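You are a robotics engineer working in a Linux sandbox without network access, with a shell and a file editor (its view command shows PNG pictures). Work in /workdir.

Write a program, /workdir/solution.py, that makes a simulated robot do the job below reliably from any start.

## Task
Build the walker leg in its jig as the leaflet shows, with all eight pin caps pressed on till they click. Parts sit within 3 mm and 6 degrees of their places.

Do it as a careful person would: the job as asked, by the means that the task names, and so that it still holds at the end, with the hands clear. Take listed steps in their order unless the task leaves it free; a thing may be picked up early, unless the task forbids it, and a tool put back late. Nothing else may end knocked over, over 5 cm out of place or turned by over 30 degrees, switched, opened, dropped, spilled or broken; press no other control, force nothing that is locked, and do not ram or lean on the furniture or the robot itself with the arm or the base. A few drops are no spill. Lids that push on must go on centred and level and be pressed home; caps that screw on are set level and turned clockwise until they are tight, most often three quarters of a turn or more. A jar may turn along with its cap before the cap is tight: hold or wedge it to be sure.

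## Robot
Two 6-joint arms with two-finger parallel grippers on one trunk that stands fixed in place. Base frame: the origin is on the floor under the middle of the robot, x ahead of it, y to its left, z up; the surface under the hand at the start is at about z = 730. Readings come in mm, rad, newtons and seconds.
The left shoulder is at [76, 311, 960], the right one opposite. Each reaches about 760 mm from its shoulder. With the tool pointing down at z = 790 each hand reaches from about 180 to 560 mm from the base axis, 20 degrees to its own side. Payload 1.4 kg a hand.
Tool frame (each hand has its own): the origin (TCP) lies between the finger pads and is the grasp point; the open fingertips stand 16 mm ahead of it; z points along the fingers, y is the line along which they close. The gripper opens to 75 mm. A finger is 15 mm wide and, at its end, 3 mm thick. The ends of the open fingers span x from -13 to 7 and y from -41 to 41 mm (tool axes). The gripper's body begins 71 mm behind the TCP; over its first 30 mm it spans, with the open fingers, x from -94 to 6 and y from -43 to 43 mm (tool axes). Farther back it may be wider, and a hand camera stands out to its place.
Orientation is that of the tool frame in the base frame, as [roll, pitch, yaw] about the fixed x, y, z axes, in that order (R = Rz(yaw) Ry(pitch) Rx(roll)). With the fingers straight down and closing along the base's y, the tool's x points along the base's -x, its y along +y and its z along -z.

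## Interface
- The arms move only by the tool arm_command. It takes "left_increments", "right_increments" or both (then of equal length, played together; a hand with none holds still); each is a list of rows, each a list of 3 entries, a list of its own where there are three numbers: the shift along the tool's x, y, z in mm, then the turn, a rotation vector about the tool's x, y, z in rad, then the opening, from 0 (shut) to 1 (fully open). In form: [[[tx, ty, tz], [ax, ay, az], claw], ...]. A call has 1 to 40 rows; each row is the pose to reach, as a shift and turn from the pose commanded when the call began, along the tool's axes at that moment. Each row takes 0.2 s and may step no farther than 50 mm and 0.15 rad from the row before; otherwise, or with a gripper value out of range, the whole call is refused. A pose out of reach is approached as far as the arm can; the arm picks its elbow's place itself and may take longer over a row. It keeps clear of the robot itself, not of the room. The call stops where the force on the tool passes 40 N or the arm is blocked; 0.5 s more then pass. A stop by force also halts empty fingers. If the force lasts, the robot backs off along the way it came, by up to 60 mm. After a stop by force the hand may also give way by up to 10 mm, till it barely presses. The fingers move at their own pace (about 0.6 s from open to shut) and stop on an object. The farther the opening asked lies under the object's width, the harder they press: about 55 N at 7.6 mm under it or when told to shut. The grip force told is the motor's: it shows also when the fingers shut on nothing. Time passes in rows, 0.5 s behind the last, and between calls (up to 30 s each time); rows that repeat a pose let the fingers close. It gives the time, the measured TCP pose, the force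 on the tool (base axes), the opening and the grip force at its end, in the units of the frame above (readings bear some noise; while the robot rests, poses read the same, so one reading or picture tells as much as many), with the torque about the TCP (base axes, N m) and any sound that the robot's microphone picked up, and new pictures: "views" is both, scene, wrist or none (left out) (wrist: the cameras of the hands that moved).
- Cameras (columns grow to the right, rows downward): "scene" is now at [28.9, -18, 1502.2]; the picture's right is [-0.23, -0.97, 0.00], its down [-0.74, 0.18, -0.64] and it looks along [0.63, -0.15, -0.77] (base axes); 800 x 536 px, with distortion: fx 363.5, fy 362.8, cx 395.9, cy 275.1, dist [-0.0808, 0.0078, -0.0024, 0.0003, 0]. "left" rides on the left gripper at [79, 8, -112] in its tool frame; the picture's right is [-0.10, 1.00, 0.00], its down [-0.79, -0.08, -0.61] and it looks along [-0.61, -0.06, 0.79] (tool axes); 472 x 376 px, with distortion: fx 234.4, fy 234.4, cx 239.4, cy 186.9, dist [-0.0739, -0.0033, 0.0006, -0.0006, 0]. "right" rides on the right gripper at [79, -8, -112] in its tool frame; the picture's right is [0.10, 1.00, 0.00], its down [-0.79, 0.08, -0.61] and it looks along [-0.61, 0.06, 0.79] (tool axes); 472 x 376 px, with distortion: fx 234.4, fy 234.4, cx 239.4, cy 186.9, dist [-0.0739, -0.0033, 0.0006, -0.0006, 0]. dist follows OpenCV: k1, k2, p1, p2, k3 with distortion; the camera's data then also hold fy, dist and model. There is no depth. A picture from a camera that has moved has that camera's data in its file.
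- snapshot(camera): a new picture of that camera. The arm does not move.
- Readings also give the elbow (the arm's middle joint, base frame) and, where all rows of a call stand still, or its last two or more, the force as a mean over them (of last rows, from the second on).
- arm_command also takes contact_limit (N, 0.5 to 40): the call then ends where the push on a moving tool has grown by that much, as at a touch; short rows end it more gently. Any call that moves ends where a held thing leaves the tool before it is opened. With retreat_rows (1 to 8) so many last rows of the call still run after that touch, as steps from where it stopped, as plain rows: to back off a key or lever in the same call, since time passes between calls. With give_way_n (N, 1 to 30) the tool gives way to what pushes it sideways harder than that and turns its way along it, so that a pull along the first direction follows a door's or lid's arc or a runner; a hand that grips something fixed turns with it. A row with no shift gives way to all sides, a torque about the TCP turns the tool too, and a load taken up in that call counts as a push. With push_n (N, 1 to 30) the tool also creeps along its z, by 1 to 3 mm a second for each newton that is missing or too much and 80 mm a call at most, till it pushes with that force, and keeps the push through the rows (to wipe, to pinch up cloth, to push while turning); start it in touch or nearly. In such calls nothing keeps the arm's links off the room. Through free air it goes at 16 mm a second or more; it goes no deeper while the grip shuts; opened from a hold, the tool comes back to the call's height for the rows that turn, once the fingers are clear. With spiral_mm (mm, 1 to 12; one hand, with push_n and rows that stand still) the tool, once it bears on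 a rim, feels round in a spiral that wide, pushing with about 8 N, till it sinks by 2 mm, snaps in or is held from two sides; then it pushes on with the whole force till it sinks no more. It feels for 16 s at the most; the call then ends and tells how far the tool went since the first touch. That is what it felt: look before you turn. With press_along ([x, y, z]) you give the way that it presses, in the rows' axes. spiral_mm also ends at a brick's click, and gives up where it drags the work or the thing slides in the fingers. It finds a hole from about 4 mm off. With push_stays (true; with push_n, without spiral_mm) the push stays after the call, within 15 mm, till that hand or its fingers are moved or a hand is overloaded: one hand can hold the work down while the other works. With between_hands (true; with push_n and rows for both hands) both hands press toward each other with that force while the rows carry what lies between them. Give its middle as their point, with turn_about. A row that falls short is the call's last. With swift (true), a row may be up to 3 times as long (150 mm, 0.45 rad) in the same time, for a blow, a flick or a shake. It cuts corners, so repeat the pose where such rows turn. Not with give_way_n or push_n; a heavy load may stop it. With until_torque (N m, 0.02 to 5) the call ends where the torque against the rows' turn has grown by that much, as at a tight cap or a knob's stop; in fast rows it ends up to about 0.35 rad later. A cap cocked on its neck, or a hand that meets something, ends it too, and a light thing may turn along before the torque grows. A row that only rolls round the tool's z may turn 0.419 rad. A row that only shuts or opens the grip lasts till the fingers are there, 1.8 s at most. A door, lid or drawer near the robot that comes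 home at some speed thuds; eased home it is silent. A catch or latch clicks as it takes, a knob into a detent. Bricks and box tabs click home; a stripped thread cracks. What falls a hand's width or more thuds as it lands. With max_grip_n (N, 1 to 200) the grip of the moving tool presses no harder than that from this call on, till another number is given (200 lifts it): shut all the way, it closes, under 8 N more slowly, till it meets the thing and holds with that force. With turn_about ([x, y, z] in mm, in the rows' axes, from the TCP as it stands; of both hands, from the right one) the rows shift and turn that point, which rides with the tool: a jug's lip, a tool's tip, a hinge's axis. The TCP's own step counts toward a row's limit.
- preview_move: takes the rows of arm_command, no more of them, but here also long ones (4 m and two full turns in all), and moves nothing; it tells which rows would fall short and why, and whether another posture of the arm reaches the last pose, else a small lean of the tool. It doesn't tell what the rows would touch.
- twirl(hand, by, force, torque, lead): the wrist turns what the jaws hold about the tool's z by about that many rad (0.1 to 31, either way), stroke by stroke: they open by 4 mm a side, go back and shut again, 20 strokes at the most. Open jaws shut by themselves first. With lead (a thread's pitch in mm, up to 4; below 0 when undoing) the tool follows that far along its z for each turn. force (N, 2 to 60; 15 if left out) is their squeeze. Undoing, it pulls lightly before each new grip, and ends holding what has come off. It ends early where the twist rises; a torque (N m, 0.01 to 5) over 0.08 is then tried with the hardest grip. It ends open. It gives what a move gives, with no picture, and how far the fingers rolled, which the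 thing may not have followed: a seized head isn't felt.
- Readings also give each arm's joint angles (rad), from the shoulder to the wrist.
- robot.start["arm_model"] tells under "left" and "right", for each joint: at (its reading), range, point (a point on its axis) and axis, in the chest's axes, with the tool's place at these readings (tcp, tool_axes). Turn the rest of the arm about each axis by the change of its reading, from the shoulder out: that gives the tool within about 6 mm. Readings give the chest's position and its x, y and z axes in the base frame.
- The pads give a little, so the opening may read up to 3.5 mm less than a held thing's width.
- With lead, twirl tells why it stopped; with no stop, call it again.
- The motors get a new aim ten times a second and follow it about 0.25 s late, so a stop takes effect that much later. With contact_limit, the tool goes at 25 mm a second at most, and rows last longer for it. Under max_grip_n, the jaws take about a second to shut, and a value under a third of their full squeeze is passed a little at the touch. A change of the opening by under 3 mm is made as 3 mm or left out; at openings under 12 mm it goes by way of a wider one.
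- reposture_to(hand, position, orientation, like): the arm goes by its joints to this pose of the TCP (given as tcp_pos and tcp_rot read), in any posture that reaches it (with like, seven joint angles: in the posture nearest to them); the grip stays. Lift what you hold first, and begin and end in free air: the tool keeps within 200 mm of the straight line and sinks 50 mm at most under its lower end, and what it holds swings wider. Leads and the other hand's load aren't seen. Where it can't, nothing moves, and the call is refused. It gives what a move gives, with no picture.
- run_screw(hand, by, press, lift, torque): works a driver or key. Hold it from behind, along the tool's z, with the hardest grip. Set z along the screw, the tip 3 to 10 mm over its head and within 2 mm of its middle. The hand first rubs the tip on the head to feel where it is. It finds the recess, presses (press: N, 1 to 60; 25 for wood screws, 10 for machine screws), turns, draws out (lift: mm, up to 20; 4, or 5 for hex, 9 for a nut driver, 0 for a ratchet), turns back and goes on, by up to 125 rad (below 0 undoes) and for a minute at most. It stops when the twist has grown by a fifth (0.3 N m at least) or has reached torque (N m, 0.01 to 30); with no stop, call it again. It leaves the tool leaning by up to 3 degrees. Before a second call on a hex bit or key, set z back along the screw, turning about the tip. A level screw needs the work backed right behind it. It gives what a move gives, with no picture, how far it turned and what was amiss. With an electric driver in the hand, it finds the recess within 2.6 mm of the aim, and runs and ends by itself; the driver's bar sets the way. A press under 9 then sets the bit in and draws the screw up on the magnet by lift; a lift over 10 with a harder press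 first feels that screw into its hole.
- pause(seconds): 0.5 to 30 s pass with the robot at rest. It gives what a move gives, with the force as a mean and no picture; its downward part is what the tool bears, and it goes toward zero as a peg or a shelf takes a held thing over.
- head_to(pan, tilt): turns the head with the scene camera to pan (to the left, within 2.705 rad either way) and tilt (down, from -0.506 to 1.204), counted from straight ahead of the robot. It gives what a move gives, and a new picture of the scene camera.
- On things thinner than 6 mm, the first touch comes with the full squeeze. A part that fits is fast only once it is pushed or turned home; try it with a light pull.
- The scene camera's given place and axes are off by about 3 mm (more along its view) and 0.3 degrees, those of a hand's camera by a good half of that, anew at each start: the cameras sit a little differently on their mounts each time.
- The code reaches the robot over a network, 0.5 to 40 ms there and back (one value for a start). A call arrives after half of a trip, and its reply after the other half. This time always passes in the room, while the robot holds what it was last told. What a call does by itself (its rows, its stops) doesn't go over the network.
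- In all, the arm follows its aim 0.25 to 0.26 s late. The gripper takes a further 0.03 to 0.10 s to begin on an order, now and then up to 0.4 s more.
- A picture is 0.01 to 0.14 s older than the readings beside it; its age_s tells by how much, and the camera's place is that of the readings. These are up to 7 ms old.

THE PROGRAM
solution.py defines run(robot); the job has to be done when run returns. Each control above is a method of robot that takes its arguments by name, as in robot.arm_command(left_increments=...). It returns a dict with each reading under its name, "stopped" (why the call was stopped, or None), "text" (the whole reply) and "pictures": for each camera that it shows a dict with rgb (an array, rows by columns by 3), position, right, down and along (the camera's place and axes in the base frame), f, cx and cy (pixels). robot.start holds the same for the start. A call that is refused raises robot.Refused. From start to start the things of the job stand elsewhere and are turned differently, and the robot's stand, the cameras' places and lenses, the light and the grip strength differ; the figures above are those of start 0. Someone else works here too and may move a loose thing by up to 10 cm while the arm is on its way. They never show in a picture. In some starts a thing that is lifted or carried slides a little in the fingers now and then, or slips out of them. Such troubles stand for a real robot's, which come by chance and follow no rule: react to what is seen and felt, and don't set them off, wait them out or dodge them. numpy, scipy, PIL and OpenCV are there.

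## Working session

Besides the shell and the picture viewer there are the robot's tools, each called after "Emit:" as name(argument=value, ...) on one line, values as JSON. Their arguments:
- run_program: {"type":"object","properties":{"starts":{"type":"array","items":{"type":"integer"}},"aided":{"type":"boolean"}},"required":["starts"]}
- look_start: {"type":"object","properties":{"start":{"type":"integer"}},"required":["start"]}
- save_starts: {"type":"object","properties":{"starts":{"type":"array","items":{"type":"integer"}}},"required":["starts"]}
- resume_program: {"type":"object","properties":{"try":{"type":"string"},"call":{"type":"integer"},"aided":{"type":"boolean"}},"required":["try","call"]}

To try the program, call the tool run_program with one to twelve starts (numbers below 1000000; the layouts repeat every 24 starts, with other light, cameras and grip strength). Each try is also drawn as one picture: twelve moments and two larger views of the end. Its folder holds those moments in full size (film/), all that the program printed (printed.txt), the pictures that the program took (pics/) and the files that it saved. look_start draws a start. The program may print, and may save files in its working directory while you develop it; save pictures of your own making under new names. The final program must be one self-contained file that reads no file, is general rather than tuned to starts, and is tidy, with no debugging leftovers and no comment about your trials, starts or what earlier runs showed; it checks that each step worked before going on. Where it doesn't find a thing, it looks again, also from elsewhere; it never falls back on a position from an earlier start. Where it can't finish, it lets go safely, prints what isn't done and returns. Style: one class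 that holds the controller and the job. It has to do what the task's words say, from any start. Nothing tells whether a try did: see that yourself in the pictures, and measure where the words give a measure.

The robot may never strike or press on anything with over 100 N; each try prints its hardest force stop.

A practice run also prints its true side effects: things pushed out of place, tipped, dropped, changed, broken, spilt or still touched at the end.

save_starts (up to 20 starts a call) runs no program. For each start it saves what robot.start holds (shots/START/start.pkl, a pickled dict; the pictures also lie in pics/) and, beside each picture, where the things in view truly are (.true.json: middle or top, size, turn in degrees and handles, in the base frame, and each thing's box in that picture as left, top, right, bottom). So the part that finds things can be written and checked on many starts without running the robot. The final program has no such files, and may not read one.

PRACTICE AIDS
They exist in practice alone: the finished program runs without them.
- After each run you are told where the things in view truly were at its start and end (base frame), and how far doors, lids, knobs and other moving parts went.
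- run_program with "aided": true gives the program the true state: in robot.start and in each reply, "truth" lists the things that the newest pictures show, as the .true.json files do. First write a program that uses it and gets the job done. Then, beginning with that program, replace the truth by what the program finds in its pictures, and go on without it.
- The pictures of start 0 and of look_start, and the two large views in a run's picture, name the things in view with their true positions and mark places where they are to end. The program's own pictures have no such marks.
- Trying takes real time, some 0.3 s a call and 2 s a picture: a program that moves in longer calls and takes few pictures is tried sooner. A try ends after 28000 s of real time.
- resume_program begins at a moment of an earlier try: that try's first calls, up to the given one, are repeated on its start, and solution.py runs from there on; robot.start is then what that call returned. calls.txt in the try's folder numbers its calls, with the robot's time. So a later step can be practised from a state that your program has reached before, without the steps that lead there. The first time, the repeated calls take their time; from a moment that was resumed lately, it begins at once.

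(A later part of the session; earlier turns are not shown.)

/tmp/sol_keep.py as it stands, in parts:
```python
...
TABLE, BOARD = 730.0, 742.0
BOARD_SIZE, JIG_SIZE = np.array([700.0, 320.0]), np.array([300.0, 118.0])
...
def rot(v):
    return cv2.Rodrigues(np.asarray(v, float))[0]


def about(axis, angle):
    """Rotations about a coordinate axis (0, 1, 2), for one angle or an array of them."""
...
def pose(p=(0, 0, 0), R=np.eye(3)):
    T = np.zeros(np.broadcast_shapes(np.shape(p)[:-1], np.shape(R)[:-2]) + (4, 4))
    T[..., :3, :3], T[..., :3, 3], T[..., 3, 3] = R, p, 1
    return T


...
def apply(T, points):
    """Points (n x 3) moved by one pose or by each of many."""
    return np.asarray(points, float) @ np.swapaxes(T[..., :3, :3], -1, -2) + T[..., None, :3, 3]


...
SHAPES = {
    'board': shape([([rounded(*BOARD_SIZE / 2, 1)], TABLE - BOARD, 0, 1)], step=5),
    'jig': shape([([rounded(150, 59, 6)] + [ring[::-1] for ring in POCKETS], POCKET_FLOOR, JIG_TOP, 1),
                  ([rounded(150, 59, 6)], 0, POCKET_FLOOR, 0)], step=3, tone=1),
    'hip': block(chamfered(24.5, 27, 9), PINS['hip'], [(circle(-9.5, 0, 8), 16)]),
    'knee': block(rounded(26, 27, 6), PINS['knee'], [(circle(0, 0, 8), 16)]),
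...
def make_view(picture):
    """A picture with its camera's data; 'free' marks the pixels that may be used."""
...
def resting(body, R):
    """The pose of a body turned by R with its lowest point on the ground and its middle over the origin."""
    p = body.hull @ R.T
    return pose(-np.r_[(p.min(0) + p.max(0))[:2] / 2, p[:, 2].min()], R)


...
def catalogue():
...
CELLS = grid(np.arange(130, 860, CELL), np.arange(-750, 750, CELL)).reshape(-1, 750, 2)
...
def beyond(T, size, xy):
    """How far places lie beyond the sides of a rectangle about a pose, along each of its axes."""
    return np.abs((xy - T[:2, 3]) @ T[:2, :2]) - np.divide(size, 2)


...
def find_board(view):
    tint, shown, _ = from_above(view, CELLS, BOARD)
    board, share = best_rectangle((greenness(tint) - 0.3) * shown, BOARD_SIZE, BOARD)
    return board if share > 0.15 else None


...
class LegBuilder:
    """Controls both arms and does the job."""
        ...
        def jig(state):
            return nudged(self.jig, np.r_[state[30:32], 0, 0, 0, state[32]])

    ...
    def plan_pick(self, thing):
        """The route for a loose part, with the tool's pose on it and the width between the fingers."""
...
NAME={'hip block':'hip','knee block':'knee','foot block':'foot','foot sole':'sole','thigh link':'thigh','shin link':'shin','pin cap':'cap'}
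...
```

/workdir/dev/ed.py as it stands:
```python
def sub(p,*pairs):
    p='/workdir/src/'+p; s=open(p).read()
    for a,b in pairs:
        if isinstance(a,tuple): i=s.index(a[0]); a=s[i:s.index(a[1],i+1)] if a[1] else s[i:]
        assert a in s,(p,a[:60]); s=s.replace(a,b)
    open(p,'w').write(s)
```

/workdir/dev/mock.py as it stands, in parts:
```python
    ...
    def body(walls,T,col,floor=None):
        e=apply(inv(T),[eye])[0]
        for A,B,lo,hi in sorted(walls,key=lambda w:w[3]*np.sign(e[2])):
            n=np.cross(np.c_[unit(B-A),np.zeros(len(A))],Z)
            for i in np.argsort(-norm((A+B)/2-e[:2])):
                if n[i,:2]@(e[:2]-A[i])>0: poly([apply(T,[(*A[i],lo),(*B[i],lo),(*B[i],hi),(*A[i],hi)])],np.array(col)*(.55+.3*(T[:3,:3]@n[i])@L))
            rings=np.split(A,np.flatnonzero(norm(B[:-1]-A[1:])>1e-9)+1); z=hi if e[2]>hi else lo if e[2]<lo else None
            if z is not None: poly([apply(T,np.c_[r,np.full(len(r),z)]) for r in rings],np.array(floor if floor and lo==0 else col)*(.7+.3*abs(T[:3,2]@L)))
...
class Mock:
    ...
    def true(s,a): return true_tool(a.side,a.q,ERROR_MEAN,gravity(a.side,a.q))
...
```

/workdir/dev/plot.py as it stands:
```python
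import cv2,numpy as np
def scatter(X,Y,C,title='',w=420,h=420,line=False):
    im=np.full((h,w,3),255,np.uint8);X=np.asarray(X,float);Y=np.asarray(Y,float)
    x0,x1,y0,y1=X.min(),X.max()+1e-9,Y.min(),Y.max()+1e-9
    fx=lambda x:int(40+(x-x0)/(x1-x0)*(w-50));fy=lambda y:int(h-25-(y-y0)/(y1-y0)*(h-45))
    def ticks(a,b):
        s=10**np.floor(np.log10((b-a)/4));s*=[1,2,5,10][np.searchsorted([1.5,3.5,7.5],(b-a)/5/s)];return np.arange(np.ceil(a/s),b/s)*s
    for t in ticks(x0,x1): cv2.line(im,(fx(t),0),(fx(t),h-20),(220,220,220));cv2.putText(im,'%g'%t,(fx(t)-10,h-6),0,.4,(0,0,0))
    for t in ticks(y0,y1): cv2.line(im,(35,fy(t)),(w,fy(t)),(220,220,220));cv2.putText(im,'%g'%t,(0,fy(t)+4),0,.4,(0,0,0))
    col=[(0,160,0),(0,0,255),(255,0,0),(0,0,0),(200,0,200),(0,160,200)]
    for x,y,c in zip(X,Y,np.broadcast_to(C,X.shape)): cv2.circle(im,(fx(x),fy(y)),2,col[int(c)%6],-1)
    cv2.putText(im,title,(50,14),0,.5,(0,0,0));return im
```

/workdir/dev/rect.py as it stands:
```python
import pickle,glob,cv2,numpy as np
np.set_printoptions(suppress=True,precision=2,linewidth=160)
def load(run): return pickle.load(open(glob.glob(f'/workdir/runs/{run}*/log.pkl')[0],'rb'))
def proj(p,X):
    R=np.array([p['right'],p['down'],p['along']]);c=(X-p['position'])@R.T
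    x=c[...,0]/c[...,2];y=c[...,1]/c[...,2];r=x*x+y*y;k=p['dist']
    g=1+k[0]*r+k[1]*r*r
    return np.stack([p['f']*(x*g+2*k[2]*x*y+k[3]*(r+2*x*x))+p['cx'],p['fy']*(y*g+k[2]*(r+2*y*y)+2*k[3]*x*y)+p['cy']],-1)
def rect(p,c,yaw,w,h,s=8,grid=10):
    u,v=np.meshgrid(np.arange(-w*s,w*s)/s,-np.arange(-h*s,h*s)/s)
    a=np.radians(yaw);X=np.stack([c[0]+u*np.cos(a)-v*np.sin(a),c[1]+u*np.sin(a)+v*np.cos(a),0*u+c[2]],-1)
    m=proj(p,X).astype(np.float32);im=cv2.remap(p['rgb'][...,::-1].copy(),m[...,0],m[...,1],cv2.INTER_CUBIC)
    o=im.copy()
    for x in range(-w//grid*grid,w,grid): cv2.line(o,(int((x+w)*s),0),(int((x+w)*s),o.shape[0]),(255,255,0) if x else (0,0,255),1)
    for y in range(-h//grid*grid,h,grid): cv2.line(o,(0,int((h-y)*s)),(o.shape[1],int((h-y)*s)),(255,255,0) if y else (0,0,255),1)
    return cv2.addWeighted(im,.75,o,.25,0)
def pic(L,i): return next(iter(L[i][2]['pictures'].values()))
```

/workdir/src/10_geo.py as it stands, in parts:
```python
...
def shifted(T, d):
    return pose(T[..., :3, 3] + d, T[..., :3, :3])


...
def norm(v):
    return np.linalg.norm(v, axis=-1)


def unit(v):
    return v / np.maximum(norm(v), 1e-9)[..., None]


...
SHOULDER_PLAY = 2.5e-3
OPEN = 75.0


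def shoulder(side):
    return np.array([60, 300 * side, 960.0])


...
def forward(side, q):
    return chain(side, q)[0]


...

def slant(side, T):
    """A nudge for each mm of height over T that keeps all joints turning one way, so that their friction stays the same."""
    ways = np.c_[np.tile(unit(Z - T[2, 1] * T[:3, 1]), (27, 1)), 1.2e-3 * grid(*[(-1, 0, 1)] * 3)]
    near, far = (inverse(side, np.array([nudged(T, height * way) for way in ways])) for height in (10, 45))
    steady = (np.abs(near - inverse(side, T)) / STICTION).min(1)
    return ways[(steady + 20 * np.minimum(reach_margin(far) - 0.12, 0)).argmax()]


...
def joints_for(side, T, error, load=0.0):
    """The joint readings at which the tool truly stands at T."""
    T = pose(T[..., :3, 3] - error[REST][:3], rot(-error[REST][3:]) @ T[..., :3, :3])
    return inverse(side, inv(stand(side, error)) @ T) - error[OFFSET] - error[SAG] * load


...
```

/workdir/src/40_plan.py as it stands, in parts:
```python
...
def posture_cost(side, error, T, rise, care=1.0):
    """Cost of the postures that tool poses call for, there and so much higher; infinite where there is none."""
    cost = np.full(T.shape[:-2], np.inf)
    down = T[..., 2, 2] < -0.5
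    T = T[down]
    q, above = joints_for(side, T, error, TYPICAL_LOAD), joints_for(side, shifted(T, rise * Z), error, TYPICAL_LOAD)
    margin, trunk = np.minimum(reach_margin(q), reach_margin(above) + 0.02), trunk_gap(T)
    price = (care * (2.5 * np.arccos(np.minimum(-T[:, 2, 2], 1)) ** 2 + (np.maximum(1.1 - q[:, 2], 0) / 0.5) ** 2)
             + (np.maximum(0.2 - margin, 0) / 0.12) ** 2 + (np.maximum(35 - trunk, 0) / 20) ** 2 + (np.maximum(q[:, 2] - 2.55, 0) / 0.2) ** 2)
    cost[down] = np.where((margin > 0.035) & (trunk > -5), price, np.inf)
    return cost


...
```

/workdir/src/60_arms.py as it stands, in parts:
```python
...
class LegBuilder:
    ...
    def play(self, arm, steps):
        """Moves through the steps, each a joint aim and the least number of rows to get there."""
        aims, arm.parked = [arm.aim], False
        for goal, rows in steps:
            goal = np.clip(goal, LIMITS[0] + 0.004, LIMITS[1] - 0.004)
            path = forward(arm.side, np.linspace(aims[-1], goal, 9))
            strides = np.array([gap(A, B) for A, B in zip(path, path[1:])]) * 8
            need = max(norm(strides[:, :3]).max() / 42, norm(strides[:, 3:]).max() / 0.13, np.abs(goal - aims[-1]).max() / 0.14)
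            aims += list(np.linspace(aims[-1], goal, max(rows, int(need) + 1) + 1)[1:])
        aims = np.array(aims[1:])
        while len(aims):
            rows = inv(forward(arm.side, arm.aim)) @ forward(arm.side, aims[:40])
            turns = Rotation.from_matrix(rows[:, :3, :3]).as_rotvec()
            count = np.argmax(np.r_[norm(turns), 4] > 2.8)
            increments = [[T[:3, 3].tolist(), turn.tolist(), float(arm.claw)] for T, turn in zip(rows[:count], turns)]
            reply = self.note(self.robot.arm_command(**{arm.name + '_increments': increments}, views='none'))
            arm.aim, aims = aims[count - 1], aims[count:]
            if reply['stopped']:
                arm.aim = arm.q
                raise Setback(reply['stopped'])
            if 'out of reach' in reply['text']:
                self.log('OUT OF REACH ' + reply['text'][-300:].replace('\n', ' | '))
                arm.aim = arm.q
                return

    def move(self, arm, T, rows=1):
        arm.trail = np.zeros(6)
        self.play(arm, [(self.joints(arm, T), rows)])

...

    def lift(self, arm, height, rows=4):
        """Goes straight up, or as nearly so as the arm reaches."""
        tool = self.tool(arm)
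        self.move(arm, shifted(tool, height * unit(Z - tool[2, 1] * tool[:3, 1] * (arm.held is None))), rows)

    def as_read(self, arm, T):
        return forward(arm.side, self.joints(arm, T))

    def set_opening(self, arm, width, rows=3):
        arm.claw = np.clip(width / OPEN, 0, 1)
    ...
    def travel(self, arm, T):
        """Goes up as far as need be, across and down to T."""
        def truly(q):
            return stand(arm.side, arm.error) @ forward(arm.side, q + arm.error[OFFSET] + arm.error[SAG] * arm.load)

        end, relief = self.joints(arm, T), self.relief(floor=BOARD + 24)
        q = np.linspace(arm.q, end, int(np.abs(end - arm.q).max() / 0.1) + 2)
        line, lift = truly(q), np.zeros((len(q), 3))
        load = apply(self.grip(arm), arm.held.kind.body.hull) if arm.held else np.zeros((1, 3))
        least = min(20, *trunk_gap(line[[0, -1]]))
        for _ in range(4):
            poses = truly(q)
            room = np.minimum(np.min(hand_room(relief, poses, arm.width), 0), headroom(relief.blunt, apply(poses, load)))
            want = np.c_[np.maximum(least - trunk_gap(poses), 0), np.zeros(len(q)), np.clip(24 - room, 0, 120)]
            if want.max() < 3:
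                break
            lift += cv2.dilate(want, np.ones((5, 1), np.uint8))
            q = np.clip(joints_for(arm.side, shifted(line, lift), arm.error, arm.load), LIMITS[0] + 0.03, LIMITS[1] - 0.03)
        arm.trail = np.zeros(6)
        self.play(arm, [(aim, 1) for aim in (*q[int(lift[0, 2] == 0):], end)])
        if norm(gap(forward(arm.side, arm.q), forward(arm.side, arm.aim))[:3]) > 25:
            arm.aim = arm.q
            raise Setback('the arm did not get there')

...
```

```bash
cd /workdir && ls runs | tr '\n' ' ' | tail -c 900; echo; grep -h -c "" runs/020_*/dbg.txt | tr '\n' ' '; echo; grep -n "width \|slid?" runs/019_*/dbg.txt runs/020_*/dbg.txt | cut -c1-150 | head -70; cat dev/lib.py dev/replay.py dev/why.py
```

```text
003_start2 004_start0 005_start14 006_start22 007_start1 008_start1 009_start1 010_start1 011_start5 012_start5 013_start1 013_start5 014_start5 015_start1 015_start5 016_start5 017_start5 018_start0 018_start12 018_start17 018_start2 018_start20 018_start21 018_start22 018_start3 018_start6 018_start7 018_start8 018_start9 019_start0 019_start1 019_start10 019_start13 019_start4 019_start5 020_start26 020_start27 020_start30 020_start31 020_start32 020_start33 020_start35 020_start36 020_start38 020_start43 020_start44 020_start46 021_start36 022_start36 023_start36 024_start36 
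292 247 256 106 246 286 345 299 134 72 382 355 
runs/019_start0/dbg.txt:147:277   slid? 0.41 -> 0.57 [-1.7 0.0 -0.7|0.03 25.22 -0.03]
runs/019_start0/dbg.txt:175:320   slid? 0.44 -> 0.62 [-0.7 0.0 -0.3|0.00 -0.33 -0.00]
runs/019_start0/dbg.txt:189:341   slid? 0.46 -> 0.90 [2.6 -0.0 1.5|0.07 -9.81 -0.07]
runs/019_start0/dbg.txt:191:343   slid? 0.64 -> 0.80 [0.5 -0.8 2.1|-0.05 11.44 0.07]
runs/019_start0/dbg.txt:198:352   slid? 0.45 -> 0.69 [-0.7 1.0 -4.2|0.02 -23.54 -0.02]
runs/019_start0/dbg.txt:200:354   slid? 0.51 -> 0.58 [-0.1 -0.0 -0.0|-0.02 -4.52 0.01]
runs/019_start0/dbg.txt:202:356   slid? 0.55 -> 0.56 [0.1 -0.0 0.1|-0.02 -1.57 0.01]
runs/019_start0/dbg.txt:213:374   slid? 0.48 -> 0.54 [3.6 1.1 0.1|0.06 26.29 -0.08]
runs/019_start0/dbg.txt:222:388   slid? 0.24 -> 0.53 [-1.9 0.4 -0.5|0.00 -22.32 0.01]
runs/019_start0/dbg.txt:225:391   slid? 0.44 -> 0.74 [-0.5 -0.9 -0.5|-0.04 -5.35 -0.02]
runs/019_start0/dbg.txt:255:447   slid? 0.49 -> 0.69 [-2.1 -0.2 -0.7|-0.12 -27.09 -0.06]
runs/019_start0/dbg.txt:295:519   slid? 0.58 -> 0.57 [0.1 0.0 0.0|-0.01 0.37 -0.00]
runs/019_start0/dbg.txt:297:521   slid? 0.35 -> 0.63 [1.5 -1.2 1.7|-0.32 -17.94 -0.15]
runs/019_start0/dbg.txt:306:535   slid? 0.47 -> 0.79 [-1.5 0.4 1.6|0.03 11.40 -0.01]
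runs/019_start0/dbg.txt:316:549   slid? 0.36 -> 0.43 [1.5 -0.1 -1.5|0.00 -5.66 -0.00]
runs/019_start0/dbg.txt:318:551   slid? 0.49 -> 0.53 [-1.3 0.2 0.9|0.01 3.58 -0.00]
runs/019_start0/dbg.txt:320:553   slid? 0.38 -> 0.51 [-0.2 -0.5 1.0|-0.01 4.42 0.00]
runs/019_start0/dbg.txt:330:569   slid? 0.55 -> 0.64 [0.0 0.1 1.2|-0.03 3.40 0.01]
runs/019_start0/dbg.txt:336:578   slid? 0.40 -> 0.47 [-1.5 -0.0 -0.4|0.02 35.39 -0.02]
runs/019_start0/dbg.txt:338:580   slid? 0.50 -> 0.60 [-0.0 -0.0 0.1|-0.02 2.72 0.03]
runs/019_start0/dbg.txt:356:609   slid? 0.46 -> 0.65 [-1.7 -0.0 -3.7|-0.01 6.13 0.01]
runs/019_start0/dbg.txt:372:636   slid? 0.72 -> 0.78 [0.7 -0.3 -0.5|-0.02 10.53 0.01]
runs/019_start0/dbg.txt:429:743 width 0.0 of 14.0 
runs/019_start0/dbg.txt:436:754 width 0.0 of 14.0 
runs/019_start0/dbg.txt:568:1017 width 0.0 of 14.0 
runs/019_start1/dbg.txt:43:81   slid? 0.65 -> 0.65 [0.6 -0.0 -0.6|0.18 0.19 0.02]
runs/019_start1/dbg.txt:140:257   slid? 0.56 -> 0.66 [2.3 -0.1 -2.5|0.00 10.79 -0.00]
runs/019_start1/dbg.txt:143:261   slid? 0.43 -> 0.69 [3.2 0.2 1.3|0.06 22.81 -0.08]
runs/019_start1/dbg.txt:149:268   slid? 0.48 -> 0.78 [-1.8 -0.4 -4.1|-0.03 -23.60 0.01]
runs/019_start1/dbg.txt:175:320   slid? 0.63 -> 0.70 [-0.2 0.1 1.7|0.01 10.42 -0.00]
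runs/019_start1/dbg.txt:184:334   slid? 0.32 -> 0.66 [4.1 -0.8 1.8|0.12 -3.75 -0.00]
runs/019_start1/dbg.txt:199:360   slid? 0.50 -> 0.68 [0.0 0.1 -0.6|-0.01 -3.15 0.00]
runs/019_start1/dbg.txt:237:428   slid? 0.53 -> 0.68 [3.7 -0.1 1.6|-0.04 -3.98 -0.00]
runs/019_start1/dbg.txt:241:434   slid? 0.39 -> 0.94 [-3.8 -0.1 -0.0|0.02 15.96 -0.01]
runs/019_start1/dbg.txt:256:462   slid? 0.47 -> 0.59 [-0.8 0.2 2.8|-0.01 33.18 0.02]
runs/019_start1/dbg.txt:259:465   slid? 0.54 -> 0.80 [-1.0 0.9 0.9|-0.01 -5.60 0.01]
runs/019_start1/dbg.txt:261:467   slid? 0.42 -> 0.69 [-0.7 -0.2 0.3|-0.04 -3.18 0.05]
runs/019_start1/dbg.txt:263:469   slid? 0.44 -> 0.61 [-4.5 0.0 -2.0|0.01 7.39 -0.01]
runs/019_start1/dbg.txt:268:476   slid? 0.52 -> 0.52 [-0.0 -0.0 -0.0|-0.01 0.19 0.01]
runs/019_start1/dbg.txt:275:487   slid? 0.00 -> 0.71 [-2.0 -0.0 -0.9|0.02 0.81 -0.02]
runs/019_start1/dbg.txt:290:510   slid? 0.65 -> 0.73 [-3.3 0.9 0.4|0.01 -13.69 0.01]
runs/019_start1/dbg.txt:296:519   slid? 0.68 -> 0.75 [0.1 0.1 -0.2|-0.00 -0.09 0.00]
runs/019_start1/dbg.txt:298:521   slid? 0.63 -> 0.67 [-0.2 -0.1 0.2|-0.00 -0.01 0.00]
runs/019_start10/dbg.txt:41:75   slid? 0.54 -> 0.54 [0.2 -0.1 0.0|-0.16 -0.33 -0.35]
runs/019_start10/dbg.txt:43:77   slid? 0.50 -> 0.51 [-0.2 0.1 0.4|-0.48 0.76 -0.16]
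runs/019_start10/dbg.txt:131:237   slid? 0.50 -> 0.52 [-0.9 -0.4 -0.0|-0.06 -27.90 -0.04]
runs/019_start10/dbg.txt:144:258   slid? 0.53 -> 0.55 [-0.1 -0.3 0.4|-0.01 0.61 -0.00]
runs/019_start10/dbg.txt:156:277   slid? 0.54 -> 0.71 [-0.8 -0.3 -0.1|-0.05 -27.90 -0.03]
runs/019_start10/dbg.txt:181:322   slid? 0.68 -> 0.81 [-0.1 0.3 1.3|0.02 11.44 -0.00]
runs/019_start10/dbg.txt:222:396   slid? 0.48 -> 0.55 [-8.1 0.1 -3.7|0.03 -29.66 0.01]
runs/019_start10/dbg.txt:224:398   slid? 0.50 -> 0.60 [-0.8 0.7 0.1|-0.03 -3.22 -0.02]
runs/019_start10/dbg.txt:228:404   slid? 0.45 -> 0.55 [3.4 -0.2 1.6|-0.01 -2.80 -0.01]
runs/019_start10/dbg.txt:234:413   slid? 0.51 -> 0.62 [4.1 -0.4 1.5|-0.01 4.91 -0.00]
runs/019_start10/dbg.txt:237:417   slid? 0.49 -> 0.59 [0.4 -0.1 0.1|-0.03 0.82 -0.02]
runs/019_start10/dbg.txt:252:444   slid? 0.56 -> 0.57 [-0.4 -0.2 2.4|0.01 12.01 0.01]
runs/019_start10/dbg.txt:255:448   slid? 0.52 -> 0.67 [1.8 -0.8 0.6|-0.20 -19.67 -0.11]
runs/019_start13/dbg.txt:79:160   slid? 0.54 -> 0.54 [-0.9 0.1 1.0|0.34 0.13 -0.18]
runs/019_start13/dbg.txt:162:311   slid? 0.50 -> 0.81 [0.1 -0.1 1.0|0.03 26.56 -0.04]
runs/019_start13/dbg.txt:165:314   slid? 0.61 -> 0.62 [0.4 0.0 -0.3|0.03 -0.02 -0.04]
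runs/019_start13/dbg.txt:167:316   slid? 0.55 -> 0.59 [1.7 -0.2 -0.5|-0.19 5.94 0.36]
runs/019_start13/dbg.txt:187:350   slid? 0.52 -> 0.64 [-4.8 0.7 -1.8|-0.00 -14.56 -0.01]
runs/019_start13/dbg.txt:197:367   slid? 0.23 -> 0.64 [1.2 -0.8 0.9|-0.04 -3.92 -0.03]
runs/019_start13/dbg.txt:215:398   slid? 0.57 -> 0.67 [-0.3 0.2 -0.3|-0.04 -0.93 -0.03]
runs/019_start13/dbg.txt:226:418   slid? 0.64 -> 0.69 [-0.3 -0.1 0.2|-0.06 0.14 -0.04]
runs/019_start13/dbg.txt:247:453   slid? 0.57 -> 0.79 [1.4 0.2 -0.9|0.05 11.72 -0.01]
runs/019_start13/dbg.txt:249:455   slid? 0.66 -> 0.70 [-0.6 0.0 1.3|-0.00 1.42 0.00]
runs/019_start13/dbg.txt:265:483   slid? 0.59 -> 0.72 [-0.1 0.1 1.4|0.06 11.93 -0.01]
runs/019_start13/dbg.txt:283:516   slid? 0.61 -> 0.67 [-0.0 -0.4 -0.7|-0.03 -1.94 -0.00]
runs/019_start13/dbg.txt:295:536   slid? 0.55 -> 0.68 [-1.0 -0.2 -0.2|-0.07 -27.50 -0.04]
runs/019_start13/dbg.txt:301:546   slid? 0.42 -> 0.63 [-3.8 -0.0 -1.7|0.02 -6.08 0.01]
import sys,pickle,time,glob;sys.path.insert(0,'/workdir/dev')
from rect import load
from eng import sheet
from plot import scatter
exec(''.join(open(f).read() for f in sorted(glob.glob('/workdir/src/[0-9]*.py'))))
exec(open('/workdir/dev/harness.py').read())
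def readT(r,h): return pose(r[h+'_tcp_pos'],Rotation.from_euler('xyz',r[h+'_tcp_rot']).as_matrix())
def state(d,i):
    b=LegBuilder.__new__(LegBuilder); b.__dict__.update(pickle.load(open(f'/workdir/runs/{d}/state{i}.pkl','rb'))); b.kinds=catalogue()
    for t in b.loose+[a.held for a in b.arms if a.held]: t.kind=b.kinds[t.kind.name]
    b.log=lambda *a:print(a[0]); return b
# python3 dev/replay.py 020_start31 114 [more calls]: replays a run with its own code; saves the builder's state before the first plan/call after each index
import sys,pickle,os,cv2,copy
d=sys.argv[1]; stops=sorted(int(a) for a in sys.argv[2:])
os.makedirs('/tmp/rp',exist_ok=True); os.chdir('/tmp/rp')
G={'__name__':'sol'}; exec(open(f'/workdir/runs/{d}/solution.py').read(),G)
L,V=pickle.load(open(f'/workdir/runs/{d}/log.pkl','rb'))
def dec(r):
    return dict(r,pictures={c:dict(p,rgb=cv2.imdecode(p['rgb'],1)) for c,p in r['pictures'].items()}) if r.get('pictures') else r
class Done(BaseException): pass
class R:
    Refused=type('Refused',(Exception,),{})
    def __init__(s): s.start=dec(L[0][2]); s.log=[0]; s.views={}
    def __getattr__(s,name):
        def f(**k):
            i=len(s.log)
            if stops and i>stops[0]:
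                st={k:v for k,v in b.__dict__.items() if k not in('robot',)}
                pickle.dump(st,open(f'/workdir/runs/{d}/state{stops.pop(0)}.pkl','wb'))
                if not stops: raise Done
            assert L[i][0]==name,(i,name,L[i][0]); s.log.append(0); return dec(L[i][2])
        return f
b=G['LegBuilder'](R())
try: b.build(); b.finish()
except Done: pass
exec(open('/workdir/dev/lib.py').read())
for d,i,name in (('020_start31',114,'sole'),('020_start38',217,'shin'),('020_start43',87,'foot'),('020_start43',102,'foot'),('020_start33',182,'sole')):
    b=state(d,i); t=max((t for t in b.loose if t.name==name),key=lambda t:t.merit); k=t.kind; rel=b.relief(t)
    print(d,name,t.T[:3,3].round(),'board',b.board[:2,3].round(),'yaw %.1f'%np.degrees(np.arctan2(b.board[1,0],b.board[0,0])),[(x.name,*x.xy.round()) for x in b.loose])
    for a in (0,-.15,.15,-.3,.3):
      for arm in b.arms:
        T=((t.T@k.symmetries)[:,None]@k.grasps@(pose(PAD,about(0,a))@pose(-PAD))); w=np.broadcast_to(k.widths,T.shape[:2]).ravel(); c=np.broadcast_to(k.costs,T.shape[:2]).ravel(); T=T.reshape(-1,4,4)
        p=posture_cost(arm.side,arm.error,T,40); ok=np.isfinite(p)
        if not ok.any(): print('  ',a,arm.name,'no posture'); continue
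        T,w,c,p=T[ok],w[ok],c[ok],p[ok]
        tips,body=np.minimum(hand_room(rel,T,w),hand_room(rel,T,w+TIGHT_PLAY)); r=room_cost(rel,T,w); tot=r+p+c; j=tot.argmin()
        print('  ',a,arm.name,'postures',ok.sum(),'tips ok',(tips>.5).sum(),'body ok',(body>3.5).sum(),'both',np.isfinite(r).sum(),'best %.1f (p %.1f r %.1f c %.1f) w %.0f lean %.0f'%(tot[j],p[j],r[j],c[j],w[j],np.degrees(np.arccos(-T[j,2,2]))),'max min %.1f'%np.minimum(tips,body-3).max())
```

```bash
cd /workdir && grep "width \|SETBACK" runs/020_*/dbg.txt | sed 's/runs.020_start//; s/.dbg.txt:/ /' | awk '{k=$1" "$3" "$4" "$5" "$6" "$7" "$8; c[k]++} END{for(k in c) print k, c[k]}' | sort | cut -c1-70 | column -c 200; grep -c "slid?" runs/020_*/dbg.txt | tr '\n' ' ' | sed 's/runs.020_start//g; s/.dbg.txt//g'; cat dev/su.sh dev/ed.py dev/vw.py
```

```text
26:18 27:19 30:17 31:1 32:16 33:11 35:19 36:8 38:0 43:0 44:28 46:17 cd /workdir; for d in runs/$1*; do echo "== $d $(grep -c SETBACK $d/dbg.txt) setbacks, $(grep -c ' LAY \[' $d/dbg.txt) lays, $(tail -1 $d/dbg.txt)"; grep -h "SETBACK\|OUT OF\|STOP\|Error\|MOVED\|ASIDE" $d/dbg.txt | cut -c1-${3:-90} | head -${2:-6}; done
def sub(p,*pairs):
    p='/workdir/src/'+p; s=open(p).read()
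    for a,b in pairs:
        if isinstance(a,tuple): i=s.index(a[0]); a=s[i:s.index(a[1],i+1)] if a[1] else s[i:]
        assert a in s,(p,a[:60]); s=s.replace(a,b)
    open(p,'w').write(s)
exec(open('/workdir/dev/lib.py').read())
def load_run(d):
    L,V=pickle.load(open(f'/workdir/runs/{d}/log.pkl','rb')); return L,V
def view_of(L,V,i):
    n,k,r=L[i]; c,p=list(r['pictures'].items())[0]; v=make_view(dict(p,rgb=cv2.imdecode(p['rgb'],1))); v.bodies=[]
    if i in V: v.T=V[i]['T']; v.free=np.unpackbits(V[i]['free'])[:v.free.size].reshape(v.free.shape)>0; v.bodies=[(SHAPES[k],T) for k,T in V[i]['bodies']]; v.names=[k for k,T in V[i]['bodies']]
    return v
if __name__=='__main__':
    a=sys.argv[1:]; opt={k:v for k,v in (x.split('=') for x in a if '=' in x)}; a=[x for x in a if '=' not in x]; ims=[]; sc=int(opt.get('sc',1)); cols=int(opt.get('cols',3))
    for x in a:
        if not x.isdigit(): L,V=load_run(x); continue
        i=int(x)
        while not L[i][2].get('pictures'): i-=1
        v=view_of(L,V,i); im=overlay(v,v.bodies if opt.get('o','1')=='1' else [],sc=sc)
        if 'crop' in opt: x0,y0,x1,y1=[int(t)*sc for t in opt['crop'].split(',')]; im=im[y0:y1,x0:x1].copy()
        cv2.putText(im,str(i),(4,16),0,.55,(0,255,255),2); ims.append(im)
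    h,w=max(i.shape[0] for i in ims),max(i.shape[1] for i in ims); ims=[np.pad(i,((0,h-i.shape[0]),(0,w-i.shape[1]),(0,0))) for i in ims]
    cols=min(cols,len(ims)); ims+=[ims[0]*0]*(-len(ims)%cols); cv2.imwrite('/tmp/m.png',np.vstack([np.hstack(ims[i:i+cols]) for i in range(0,len(ims),cols)]))bash: column: command not found
```

```bash
cd /workdir && grep "width \|SETBACK" runs/020_*/dbg.txt | sed 's/runs.020_start//; s/.dbg.txt:/ /' | awk '{k=$1" "$3" "$4" "$5" "$6" "$7" "$8; c[k]++} END{for(k in c) print k, c[k]}' | sort | sed 's/SETBACK //; s/the //' | cut -c1-50 | tr '\n' ';'; echo; grep -n "slid?" runs/020_start{26,44}/dbg.txt | sed 's/runs.020_start//; s/.dbg.txt//' | cut -c1-80 | head -30
```

```text
26 cap did not go 3;26 thigh did not go 3;26 there is no way to 2;27 cap did not go 1;27 knee did not go 2;30 shin did not go 1;30 thigh did not go 1;31 there is no way to 12;32 cap did not go 1;32 cap is not where 1;33 knee did not go 3;33 there is no way to 2;35 stopped in row 2 (right 1;35 cap did not go 1;35 cap is not in 1;35 cap is not where 2;35 hip is not where 1;35 shin does not sit 1;35 thigh did not go 6;35 there is no way to 1;35 width 0.0 of 14.0   1;36 shin does not sit 12;38 there is no way to 12;43 there is no way to 12;44 stopped in row 4 (left 1;44 cap did not go 1;44 fingers met something beside 6;44 shin does not sit 1;44 sole is not in 1;44 thigh did not go 2;44 width 15.6 of 8.6   1;44 width 15.8 of 8.6   1;46 no cap was found  2;46 cap does not sit 1;46 there is no way to 3;
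26:38:82   slid? 0.51 -> 0.51 [-0.1 0.1 -0.1|-0.10 -0.44 0.04]
26:69:142   slid? 0.62 -> 0.56 [-0.8 1.4 4.4|-0.01 6.23 -0.08]
26:71:144   slid? 0.57 -> 0.60 [-0.5 2.8 1.9|0.10 1.93 0.05]
26:73:146   slid? 0.62 -> 0.72 [-1.2 1.5 5.6|-0.05 7.64 -0.05]
26:167:339   slid? 0.59 -> 0.59 [-0.0 0.0 0.2|0.01 0.01 0.00]
26:169:341   slid? 0.58 -> 0.58 [-0.0 0.1 0.1|0.02 0.00 -0.00]
26:171:343   slid? 0.59 -> 0.60 [0.0 0.1 0.2|0.02 0.07 0.00]
26:194:386   slid? 0.47 -> 0.48 [-0.1 0.0 0.0|0.01 -0.04 0.00]
26:196:388   slid? 0.42 -> 0.43 [-0.0 0.0 0.3|0.00 0.01 -0.00]
26:198:390   slid? 0.41 -> 0.41 [0.0 -0.1 0.2|-0.03 0.04 0.00]
26:221:432   slid? 0.54 -> 0.56 [-0.2 0.1 0.6|0.03 -0.06 0.01]
26:223:434   slid? 0.53 -> 0.55 [-0.2 0.1 0.5|0.00 0.03 -0.00]
26:225:436   slid? 0.51 -> 0.52 [-0.2 0.0 0.5|0.03 0.09 0.01]
26:231:446   slid? 0.55 -> 0.66 [-0.1 0.1 0.4|0.03 0.08 0.01]
26:261:509   slid? 0.54 -> 0.53 [-0.1 -0.0 -0.1|-0.01 -0.00 -0.00]
26:270:525   slid? 0.53 -> 0.52 [-0.3 0.1 -0.6|0.01 -0.04 -0.01]
26:275:533   slid? 0.47 -> 0.47 [0.1 0.0 0.0|0.00 -0.06 -0.00]
26:288:556   slid? 0.45 -> 0.46 [0.0 -0.0 0.0|-0.01 0.02 0.00]
44:158:307   slid? 0.47 -> 0.50 [-1.2 -0.3 2.3|1.29 2.41 -0.76]
44:166:326   slid? 0.44 -> 0.45 [-0.8 0.2 0.1|0.24 -0.84 0.71]
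44:170:332   slid? 0.54 -> 0.55 [-0.2 0.1 0.5|0.09 0.01 0.20]
44:172:334   slid? 0.49 -> 0.49 [0.0 -0.1 -0.2|0.21 -0.22 0.19]
44:190:372   slid? 0.55 -> 0.64 [-0.9 0.0 1.0|-0.08 -1.79 0.11]
44:275:541   slid? 0.50 -> 0.49 [-0.1 0.0 -0.0|0.01 -0.06 0.00]
44:278:546   slid? 0.49 -> 0.49 [-0.1 -0.0 0.2|-0.01 -0.02 -0.00]
44:281:550   slid? 0.52 -> 0.52 [0.1 -0.0 -0.2|0.01 0.06 0.00]
44:292:569   slid? 0.37 -> 0.38 [0.0 0.1 0.1|0.00 -0.04 0.00]
44:294:571   slid? 0.45 -> 0.45 [-0.0 -0.0 0.0|-0.01 0.02 0.00]
44:296:573   slid? 0.46 -> 0.47 [0.2 -0.1 0.4|-0.00 -0.03 0.00]
44:307:592   slid? 0.49 -> 0.52 [0.1 0.1 -0.3|0.00 -0.06 0.00]
```

```bash
cd /workdir && cp -r src src_old_ctx6 && cat > /tmp/e.py <<'EOF'
exec(open('/workdir/dev/ed.py').read())
sub('10_geo.py',
("""OPEN = 75.0
""","""OPEN = 75.0
STRETCHED = 0.8  # with its elbow bent less than this, an arm strays from its readings while it moves
"""),
("""def slant(side, T):""","""def stretch(q):
    \"\"\"A measure of how far an arm is stretched, of which a row may change one unit.\"\"\"
    return (np.maximum(STRETCHED + 0.1 - q[..., 2], 0) / 0.1) ** 2


def slant(side, T):"""))
sub('40_plan.py',
("""    cost[down] = np.where(""","""    price += (stretch(q) + stretch(above)) / 8
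    cost[down] = np.where("""))
sub('60_arms.py',
("""            need = max(norm(strides[:, :3]).max() / 42, norm(strides[:, 3:]).max() / 0.13, np.abs(goal - aims[-1]).max() / 0.14)
""","""            need = max(norm(strides[:, :3]).max() / 42, norm(strides[:, 3:]).max() / 0.13, np.abs(goal - aims[-1]).max() / 0.14,
                       8 * np.abs(np.diff(stretch(joints))).max())
"""),
("""            path = forward(arm.side, np.linspace(aims[-1], goal, 9))
""","""            joints = np.linspace(aims[-1], goal, 9)
            path = forward(arm.side, joints)
"""),
(("    def lift(self","    def as_read"),'''    def lift(self, arm, height, rows=4):
        """Goes straight up, and a little toward the shoulder where the arm would be stretched."""
        tool = self.tool(arm)
        up = shifted(tool, height * unit(Z - tool[2, 1] * tool[:3, 1] * (arm.held is None)))
        goals = shifted(up, np.arange(20)[:, None] * unit((shoulder(arm.side) - tool[:3, 3]) * [1, 1, 0]))
        bent = joints_for(arm.side, goals, arm.error, arm.load)[:, 2] > min(arm.q[2], STRETCHED)
        self.move(arm, goals[bent.argmax() if bent.any() else -1], rows)

'''),
("""arm.held.kind.body.hull) if arm.held""","""arm.held.kind.body.points[::4]) if arm.held"""),
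("np.clip(24 - room, 0, 120)","np.clip(28 - room, 0, 120)"),
)
EOF
python3 /tmp/e.py; cat dev/mock.py | head -60; python3 - <<'EOF'
import json,glob
exec(open('/workdir/dev/lib.py').read())
import os
print(sorted(os.listdir('/workdir/shots'))[:30])
t=json.load(open(glob.glob('/workdir/shots/22/pics/*scene*.true.json')[0]))
print(str(t)[:900])
EOF
```

```text
"""Offline stand-in for the robot: ideal kinematics, flat-shaded pictures, snap physics.  usage: exec after solution.py"""
import json, pickle
COL={'jig':(70,72,76),'hip':(225,225,220),'knee':(220,190,40),'foot':(225,110,35),'sole':(72,72,72),'thigh':(190,35,30),'shin':(35,90,200),'cap':(22,22,24)}
TN={'hip block':'hip','knee block':'knee','foot block':'foot','foot sole':'sole','thigh link':'thigh','shin link':'shin','pin cap':'cap'}
def render(view, things, board):
    S=2; H,W=view.rgb.shape[:2]; im=np.full((H*S,W*S,3),(150,152,160),np.uint8); eye=view.T[:3,3]; L=unit(np.array([.4,.3,1.]))
    def poly(rings,col):
        P=[along(np.vstack([r,r[:1]]),25) for r in rings]
        if min(((p-eye)@view.T[:3,2]).min() for p in P)<5:
            P=[p[(p-eye)@view.T[:3,2]>5] for p in P]
            if min(map(len,P))<3: return
        cv2.fillPoly(im,[np.round(np.clip((project(view,p)+.5)*S-.5,-8000,8000)*16).astype(np.int32) for p in P],tuple(map(float,col)),shift=4)
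    def body(walls,T,col,floor=None):
        e=apply(inv(T),[eye])[0]
        for A,B,lo,hi in sorted(walls,key=lambda w:w[3]*np.sign(e[2])):
            n=np.cross(np.c_[unit(B-A),np.zeros(len(A))],Z)
            for i in np.argsort(-norm((A+B)/2-e[:2])):
                if n[i,:2]@(e[:2]-A[i])>0: poly([apply(T,[(*A[i],lo),(*B[i],lo),(*B[i],hi),(*A[i],hi)])],np.array(col)*(.55+.3*(T[:3,:3]@n[i])@L))
            rings=np.split(A,np.flatnonzero(norm(B[:-1]-A[1:])>1e-9)+1); z=hi if e[2]>hi else lo if e[2]<lo else None
            if z is not None: poly([apply(T,np.c_[r,np.full(len(r),z)]) for r in rings],np.array(floor if floor and lo==0 else col)*(.7+.3*abs(T[:3,2]@L)))
    r=rounded(*BOARD_SIZE/2,1); body([(r,np.roll(r,-1,0),-12,0)],board,(68,88,68))
    for t in sorted(things,key=lambda t:(t.name!='jig',round((t.T[2,3])/4),-norm(t.T[:3,3]-eye))): body(SHAPES[t.name].walls,t.T,COL[t.name],(130,130,135) if t.name=='jig' else None)
    im=cv2.GaussianBlur(cv2.resize(im,(W,H),interpolation=cv2.INTER_AREA),(0,0),.6)
    return np.clip(im+np.random.normal(0,1.5,im.shape),0,255).astype(np.uint8)
class Mock:
    class Refused(Exception): pass
    def __init__(s,n,things=None,board=None):
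        s.start=st=pickle.load(open(f'/workdir/shots/{n}/start.pkl','rb')); s.t=0; s.calls=0; s.pics=0
        tr=json.load(open(f'/workdir/shots/{n}/pics/000_scene.true.json'))['things']; st['truth']=tr
        P=lambda t: pose([*t['centre'][:2],t['foot_top_z'][0]],about(2,np.radians(t['yaw'])))
        s.jig=[P(t) for t in tr if t['name']=='leg jig'][0]
        s.board=board if board is not None else pose(s.jig[:3,3]+[38,2,0],about(2,-np.pi/2))
        s.things=[Record(name='jig',T=s.jig)]+(things or [Record(name=TN[t['name']],T=P(t)) for t in tr if t['name'] in TN])
        s.h={}
        for h,side in(('left',1),('right',-1)):
            T=pose(st[h+'_tcp_pos'],Rotation.from_euler('xyz',st[h+'_tcp_rot']).as_matrix()); q=inverse(side,T)
            s.h[h]=Record(side=side,cmd=T,q=q,w=75.,held=None,mount=inv(T)@make_view(st['pictures'][h]).T)
        s.seats=seats_of_leg(); s.head=st['head pan, tilt']; s.scene=dict(st['pictures']['scene'])
    def true(s,a): return true_tool(a.side,a.q,ERROR_MEAN,gravity(a.side,a.q))
    def reply(s,text='',pics={}):
        r={'t':s.t,'heard':'snap' if 'click' in text else None,'stopped':None,'text':text,'pictures':pics,'head pan, tilt':s.head}
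        for h,a in s.h.items():
            T=forward(a.side,a.q); r[h+'_tcp_pos']=T[:3,3].tolist(); r[h+'_tcp_rot']=Rotation.from_matrix(T[:3,:3]).as_euler('xyz').tolist(); r[h+'_gripper_width']=a.w; r[h+'_grasp_force']=54.*(a.held is not None)
        return r
    def snapshot(s,camera):
        s.pics+=1; p=dict(s.scene if camera=='scene' else s.start['pictures'][camera]); v=make_view(p)
        if camera!='scene': a=s.h[camera]; v.T=s.true(a)@a.mount
        p['rgb']=render(v,s.things,s.board); return s.reply(pics={camera:p})
    def head_to(s,pan,tilt):
        T=make_view(s.scene).T; R=about(2,pan)@about(1,tilt-s.head[1])@about(2,-s.head[0])@T[:3,:3]; s.head=[pan,tilt]
        s.scene.update(right=R[:,0],down=R[:,1],along=R[:,2]); return s.snapshot('scene')
    def preview_move(s,**k): return s.reply()
    def arm_command(s,views=None,**k):
        s.calls+=1; text=''
        for h,a in s.h.items():
            rows=k.get(h+'_increments')
            if not rows: continue
            assert len(rows)<=40; last=np.eye(4); s.t+=.2*len(rows)+.5
            for i,(p,v,c) in enumerate(rows):
                T=pose(p,rot(v)); d=gap(last,T); last=T; assert type(c) is float and 0<=c<=1
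['0', '1', '10', '11', '12', '13', '14', '15', '16', '17', '18', '19', '2', '20', '21', '22', '23', '24', '25', '26', '27', '28', '29', '3', '30', '31', '4', '5', '6', '7']
{'time_s': 0.0, 'things': [{'name': 'leg jig', 'centre': [256.0, -134.0, 751.0], 'size': [300.0, 118.0, 18.0], 'yaw': 93.0, 'tilt': 0, 'foot_top_z': [742.0, 760.0], 'box': [335, 271, 516, 381]}, {'name': 'hip block', 'centre': [500.0, 227.0, 754.0], 'size': [49.0, 54.0, 32.0], 'yaw': -152.0, 'tilt': 16, 'foot_top_z': [728.0, 779.0], 'box': [199, 240, 232, 274]}, {'name': 'knee block', 'centre': [516.0, 60.0, 758.0], 'size': [52.0, 54.0, 32.0], 'yaw': -62.0, 'tilt': 0, 'foot_top_z': [742.0, 774.0], 'box': [276, 219, 307, 242]}, {'name': 'foot block', 'centre': [487.0, -100.0, 758.0], 'size': [40.0, 79.0, 32.0], 'yaw': 52.0, 'tilt': 0, 'foot_top_z': [742.0, 774.0], 'box': [385, 206, 392, 221]}, {'name': 'foot sole', 'centre': [483.0, -340.0, 750.0], 'size': [18.0, 84.0, 16.0], 'yaw': 5.0, 'tilt': 0, 'foot_top_z': [742.0, 758.0], 'box': [469, 189, 506, 207]}, {'name': 'thigh link', 'centre'
```

```bash
cd /workdir && cat > dev/cover.py <<'EOF'
# planner coverage on synthetic placements: python3 dev/cover.py gen | run <part 0|1> <tag> [only: tag of earlier results to redo the hard ones]
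exec(open('/workdir/dev/lib.py').read())
import json
def layout(n):
    st=pickle.load(open(f'/workdir/shots/{n}/start.pkl','rb')); tr=json.load(open(f'/workdir/shots/{n}/pics/000_scene.true.json'))['things']
    return st,tr
def settle(kind,R,xy,board):
    T=shifted(resting(kind.body,R),(*xy,0)); c=apply(T,[kind.centre])[0]; out=beyond(board,BOARD_SIZE,c[:2]); pts=apply(T,kind.body.points)
    if out.max()<-1: return shifted(T,BOARD*Z)
    if beyond(board,BOARD_SIZE,pts[:,:2]).max(1).min()>0: return shifted(T,TABLE*Z)
    axis=out.argmax(); away=board[:3,axis]*np.sign((c[:2]-board[:2,3])@board[:2,axis]); e=np.r_[c[:2],0]-out[axis]*away
    for a in np.arange(0.02,0.65,.01):
        U=shifted(pose(e,rot(a*np.cross(Z,away)))@pose(-e)@T,BOARD*Z)
        if apply(U,kind.body.hull)[:,2].min()<TABLE+.2: return U
    if kind.name=='cap' and np.random.rand()<.5: R=about(2,np.random.rand()*7)@about(1,np.pi/2); T=shifted(resting(kind.body,R),(*xy,0)); pts=apply(T,kind.body.points)
    return shifted(T,TABLE*Z+away*(np.random.uniform(1,12)-((pts-e)@away).min()))
if sys.argv[1]=='gen':
    np.random.seed(1); K=catalogue(); cases=[]; total=0; lay=[]
    for n in range(24):
        st,tr=layout(n); v=make_view(st['pictures']['scene']); board=find_board(v); jig=[pose([*t['centre'][:2],742],about(2,np.radians(t['yaw']))) for t in tr if t['name']=='leg jig'][0]
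        lay.append((board,jig,np.array([t['centre'][:2] for t in tr if t['name'] in NAME])))
        rel=(lay[-1][2]-board[:2,3]); print(n,board[:2,3].round(),int(np.degrees(np.arctan2(board[1,0],board[0,0]))),jig[:2,3],rel.min(0).round(),rel.max(0).round(),end=' | ' if n%2==0 else '\n')
    allrel=np.vstack([l[2]-l[0][:2,3] for l in lay])
    for it in range(100):
        n=it%24; board,jig,_=lay[n]
        for name in ['hip','knee','foot','sole','thigh','thigh','shin','shin']+['cap']*8:
            k=K[name]
            while True:
                m=np.random.randint(24); xy=lay[m][2][np.random.randint(len(lay[m][2]))]-lay[m][0][:2,3]+board[:2,3]+np.random.normal(0,4,2)
                R=about(2,np.random.uniform(0,2*np.pi)); T=settle(k,R,xy,board)
                if beyond(jig,JIG_SIZE,apply(T,k.body.hull)[:,:2]).max(1).min()>12: break
            if T[2,3]<741 and T[2,2]>.99 and name in('sole','thigh','shin') and np.random.rand()<.4:
                T=settle(k,R@k.rests[np.random.randint(len(k.rests))][:3,:3],T[:2,3],board)
            if abs(apply(T,k.body.hull)[:,2].min()-742)>.1 or xy[0]>570 or xy[0]<290: cases.append((it,n,name,T))
    pickle.dump((lay,cases),open('/workdir/dev/cover.pkl','wb')); print(len(cases))
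if sys.argv[1]=='run':
    lay,cases=pickle.load(open('/workdir/dev/cover.pkl','rb')); part=int(sys.argv[2]); res={}; cv2.setNumThreads(1)
    if len(sys.argv)>4:
        old={**pickle.load(open(f'/tmp/cov_{sys.argv[4]}0.pkl','rb')),**pickle.load(open(f'/tmp/cov_{sys.argv[4]}1.pkl','rb'))}; ids=[i for i in old if old[i][0]>25]
    else: ids=list(range(len(cases)))
    b=LegBuilder(Record(start=layout(0)[0])); b.log=lambda *a:0
    for i in sorted(ids)[part::2]:
        it,n,name,T=cases[i]; b.board,b.jig=lay[n][:2]; b.bare=(beyond(b.board,BOARD_SIZE,CELLS).max(-1)<-2)
        order=list(dict.fromkeys(s.name for s in b.seats))
        for s in b.seats: s.filled=order.index(s.name)<order.index(name)
        b.built=[(SHAPES['jig'],np.eye(4))]+[(SHAPES[s.name],s.T) for s in b.seats if s.filled]
        k=b.kinds[name]; t=Record(kind=k,name=name,T=T,xy=apply(T,[k.centre])[0,:2],merit=.8); b.loose=[t]; t0=time.time()
        p=b.plan_pick(t); res[i]=(p.cost if p else np.inf,bool(p and p.seat),time.time()-t0)
    pickle.dump(res,open(f'/tmp/cov_{sys.argv[3]}{part}.pkl','wb'))
if sys.argv[1]=='show':
    lay,cases=pickle.load(open('/workdir/dev/cover.pkl','rb')); res={**pickle.load(open(f'/tmp/cov_{sys.argv[2]}0.pkl','rb')),**pickle.load(open(f'/tmp/cov_{sys.argv[2]}1.pkl','rb'))}
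    c=np.array([r[0] for r in res.values()]); print(len(c),'none',np.isinf(c).sum(),'>35',(c>35).sum(),'>25',(c>25).sum(),'lays',sum(not r[1] for r in res.values()),'time %.1f max %.1f'%(np.mean([r[2] for r in res.values()]),max(r[2] for r in res.values())))
    print('layouts with none: %d of 100'%len({cases[i][0] for i in res if np.isinf(res[i][0])}))
    out=[]
    for i in sorted(res,key=lambda i:(cases[i][2],cases[i][3][0,3])):
        if res[i][0]>float(sys.argv[3]):
            it,n,name,T=cases[i]; out.append('%d %s(%d,%d,%d) t%d y%d e%d:%.0f'%(i,name,*T[:3,3],np.degrees(np.arccos(np.clip(T[2,2],-1,1))),np.degrees(np.arctan2(T[1,0],T[0,0])),beyond(lay[n][0],BOARD_SIZE,T[:2,3]).max(),res[i][0]))
    print('; '.join(out))
EOF
python3 dev/cover.py gen
```

```text
0 [481. -36.] 90 [442. -42.] [-146. -295.] [168. 333.] | 1 [478.  12.] 90 [442.   8.] [-167. -351.] [143. 339.]
2 [536. -34.] 90 [492. -42.] [-177. -374.] [165. 338.] | 3 [429.  13.] 90 [342.   0.] [-167. -352.] [167. 322.]
4 [433. -93.] 90 [392. -92.] [-174. -366.] [154. 374.] | 5 [428. -83.] 90 [392. -92.] [-158. -332.] [126. 360.]
6 [480. -32.] 90 [442. -42.] [-189. -343.] [172. 358.] | 7 [430. -36.] 90 [392. -42.] [-175. -344.] [171. 361.]
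8 [374.  64.] 90 [342.  58.] [-150. -350.] [187. 365.] | 9 [428. -89.] 90 [392. -92.] [-153. -347.] [176. 293.]
10 [484. -88.] 90 [442. -92.] [-178. -370.] [129. 356.] | 11 [482. -38.] 89 [442. -42.] [-136. -362.] [170. 365.]
12 [480.  10.] 90 [442.   8.] [-177. -358.] [139. 328.] | 13 [476.  16.] 90 [442.   8.] [-155. -339.] [163. 367.]
14 [428. -38.] 89 [349. -21.] [-155. -299.] [176. 363.] | 15 [379. -42.] 90 [331. -13.] [-156. -336.] [155. 361.]
16 [431.  13.] 90 [392.   8.] [-174. -371.] [106. 369.] | Traceback (most recent call last):
  File "/workdir/dev/cover.py", line 22, in <module>
    rel=(lay[-1][2]-board[:2,3]); print(n,board[:2,3].round(),int(np.degrees(np.arctan2(board[1,0],board[0,0]))),jig[:2,3],rel.min(0).round(),rel.max(0).round(),end=' | ' if n%2==0 else '\n')
                    ~~~~~^^^^^^
TypeError: 'NoneType' object is not subscriptable
```

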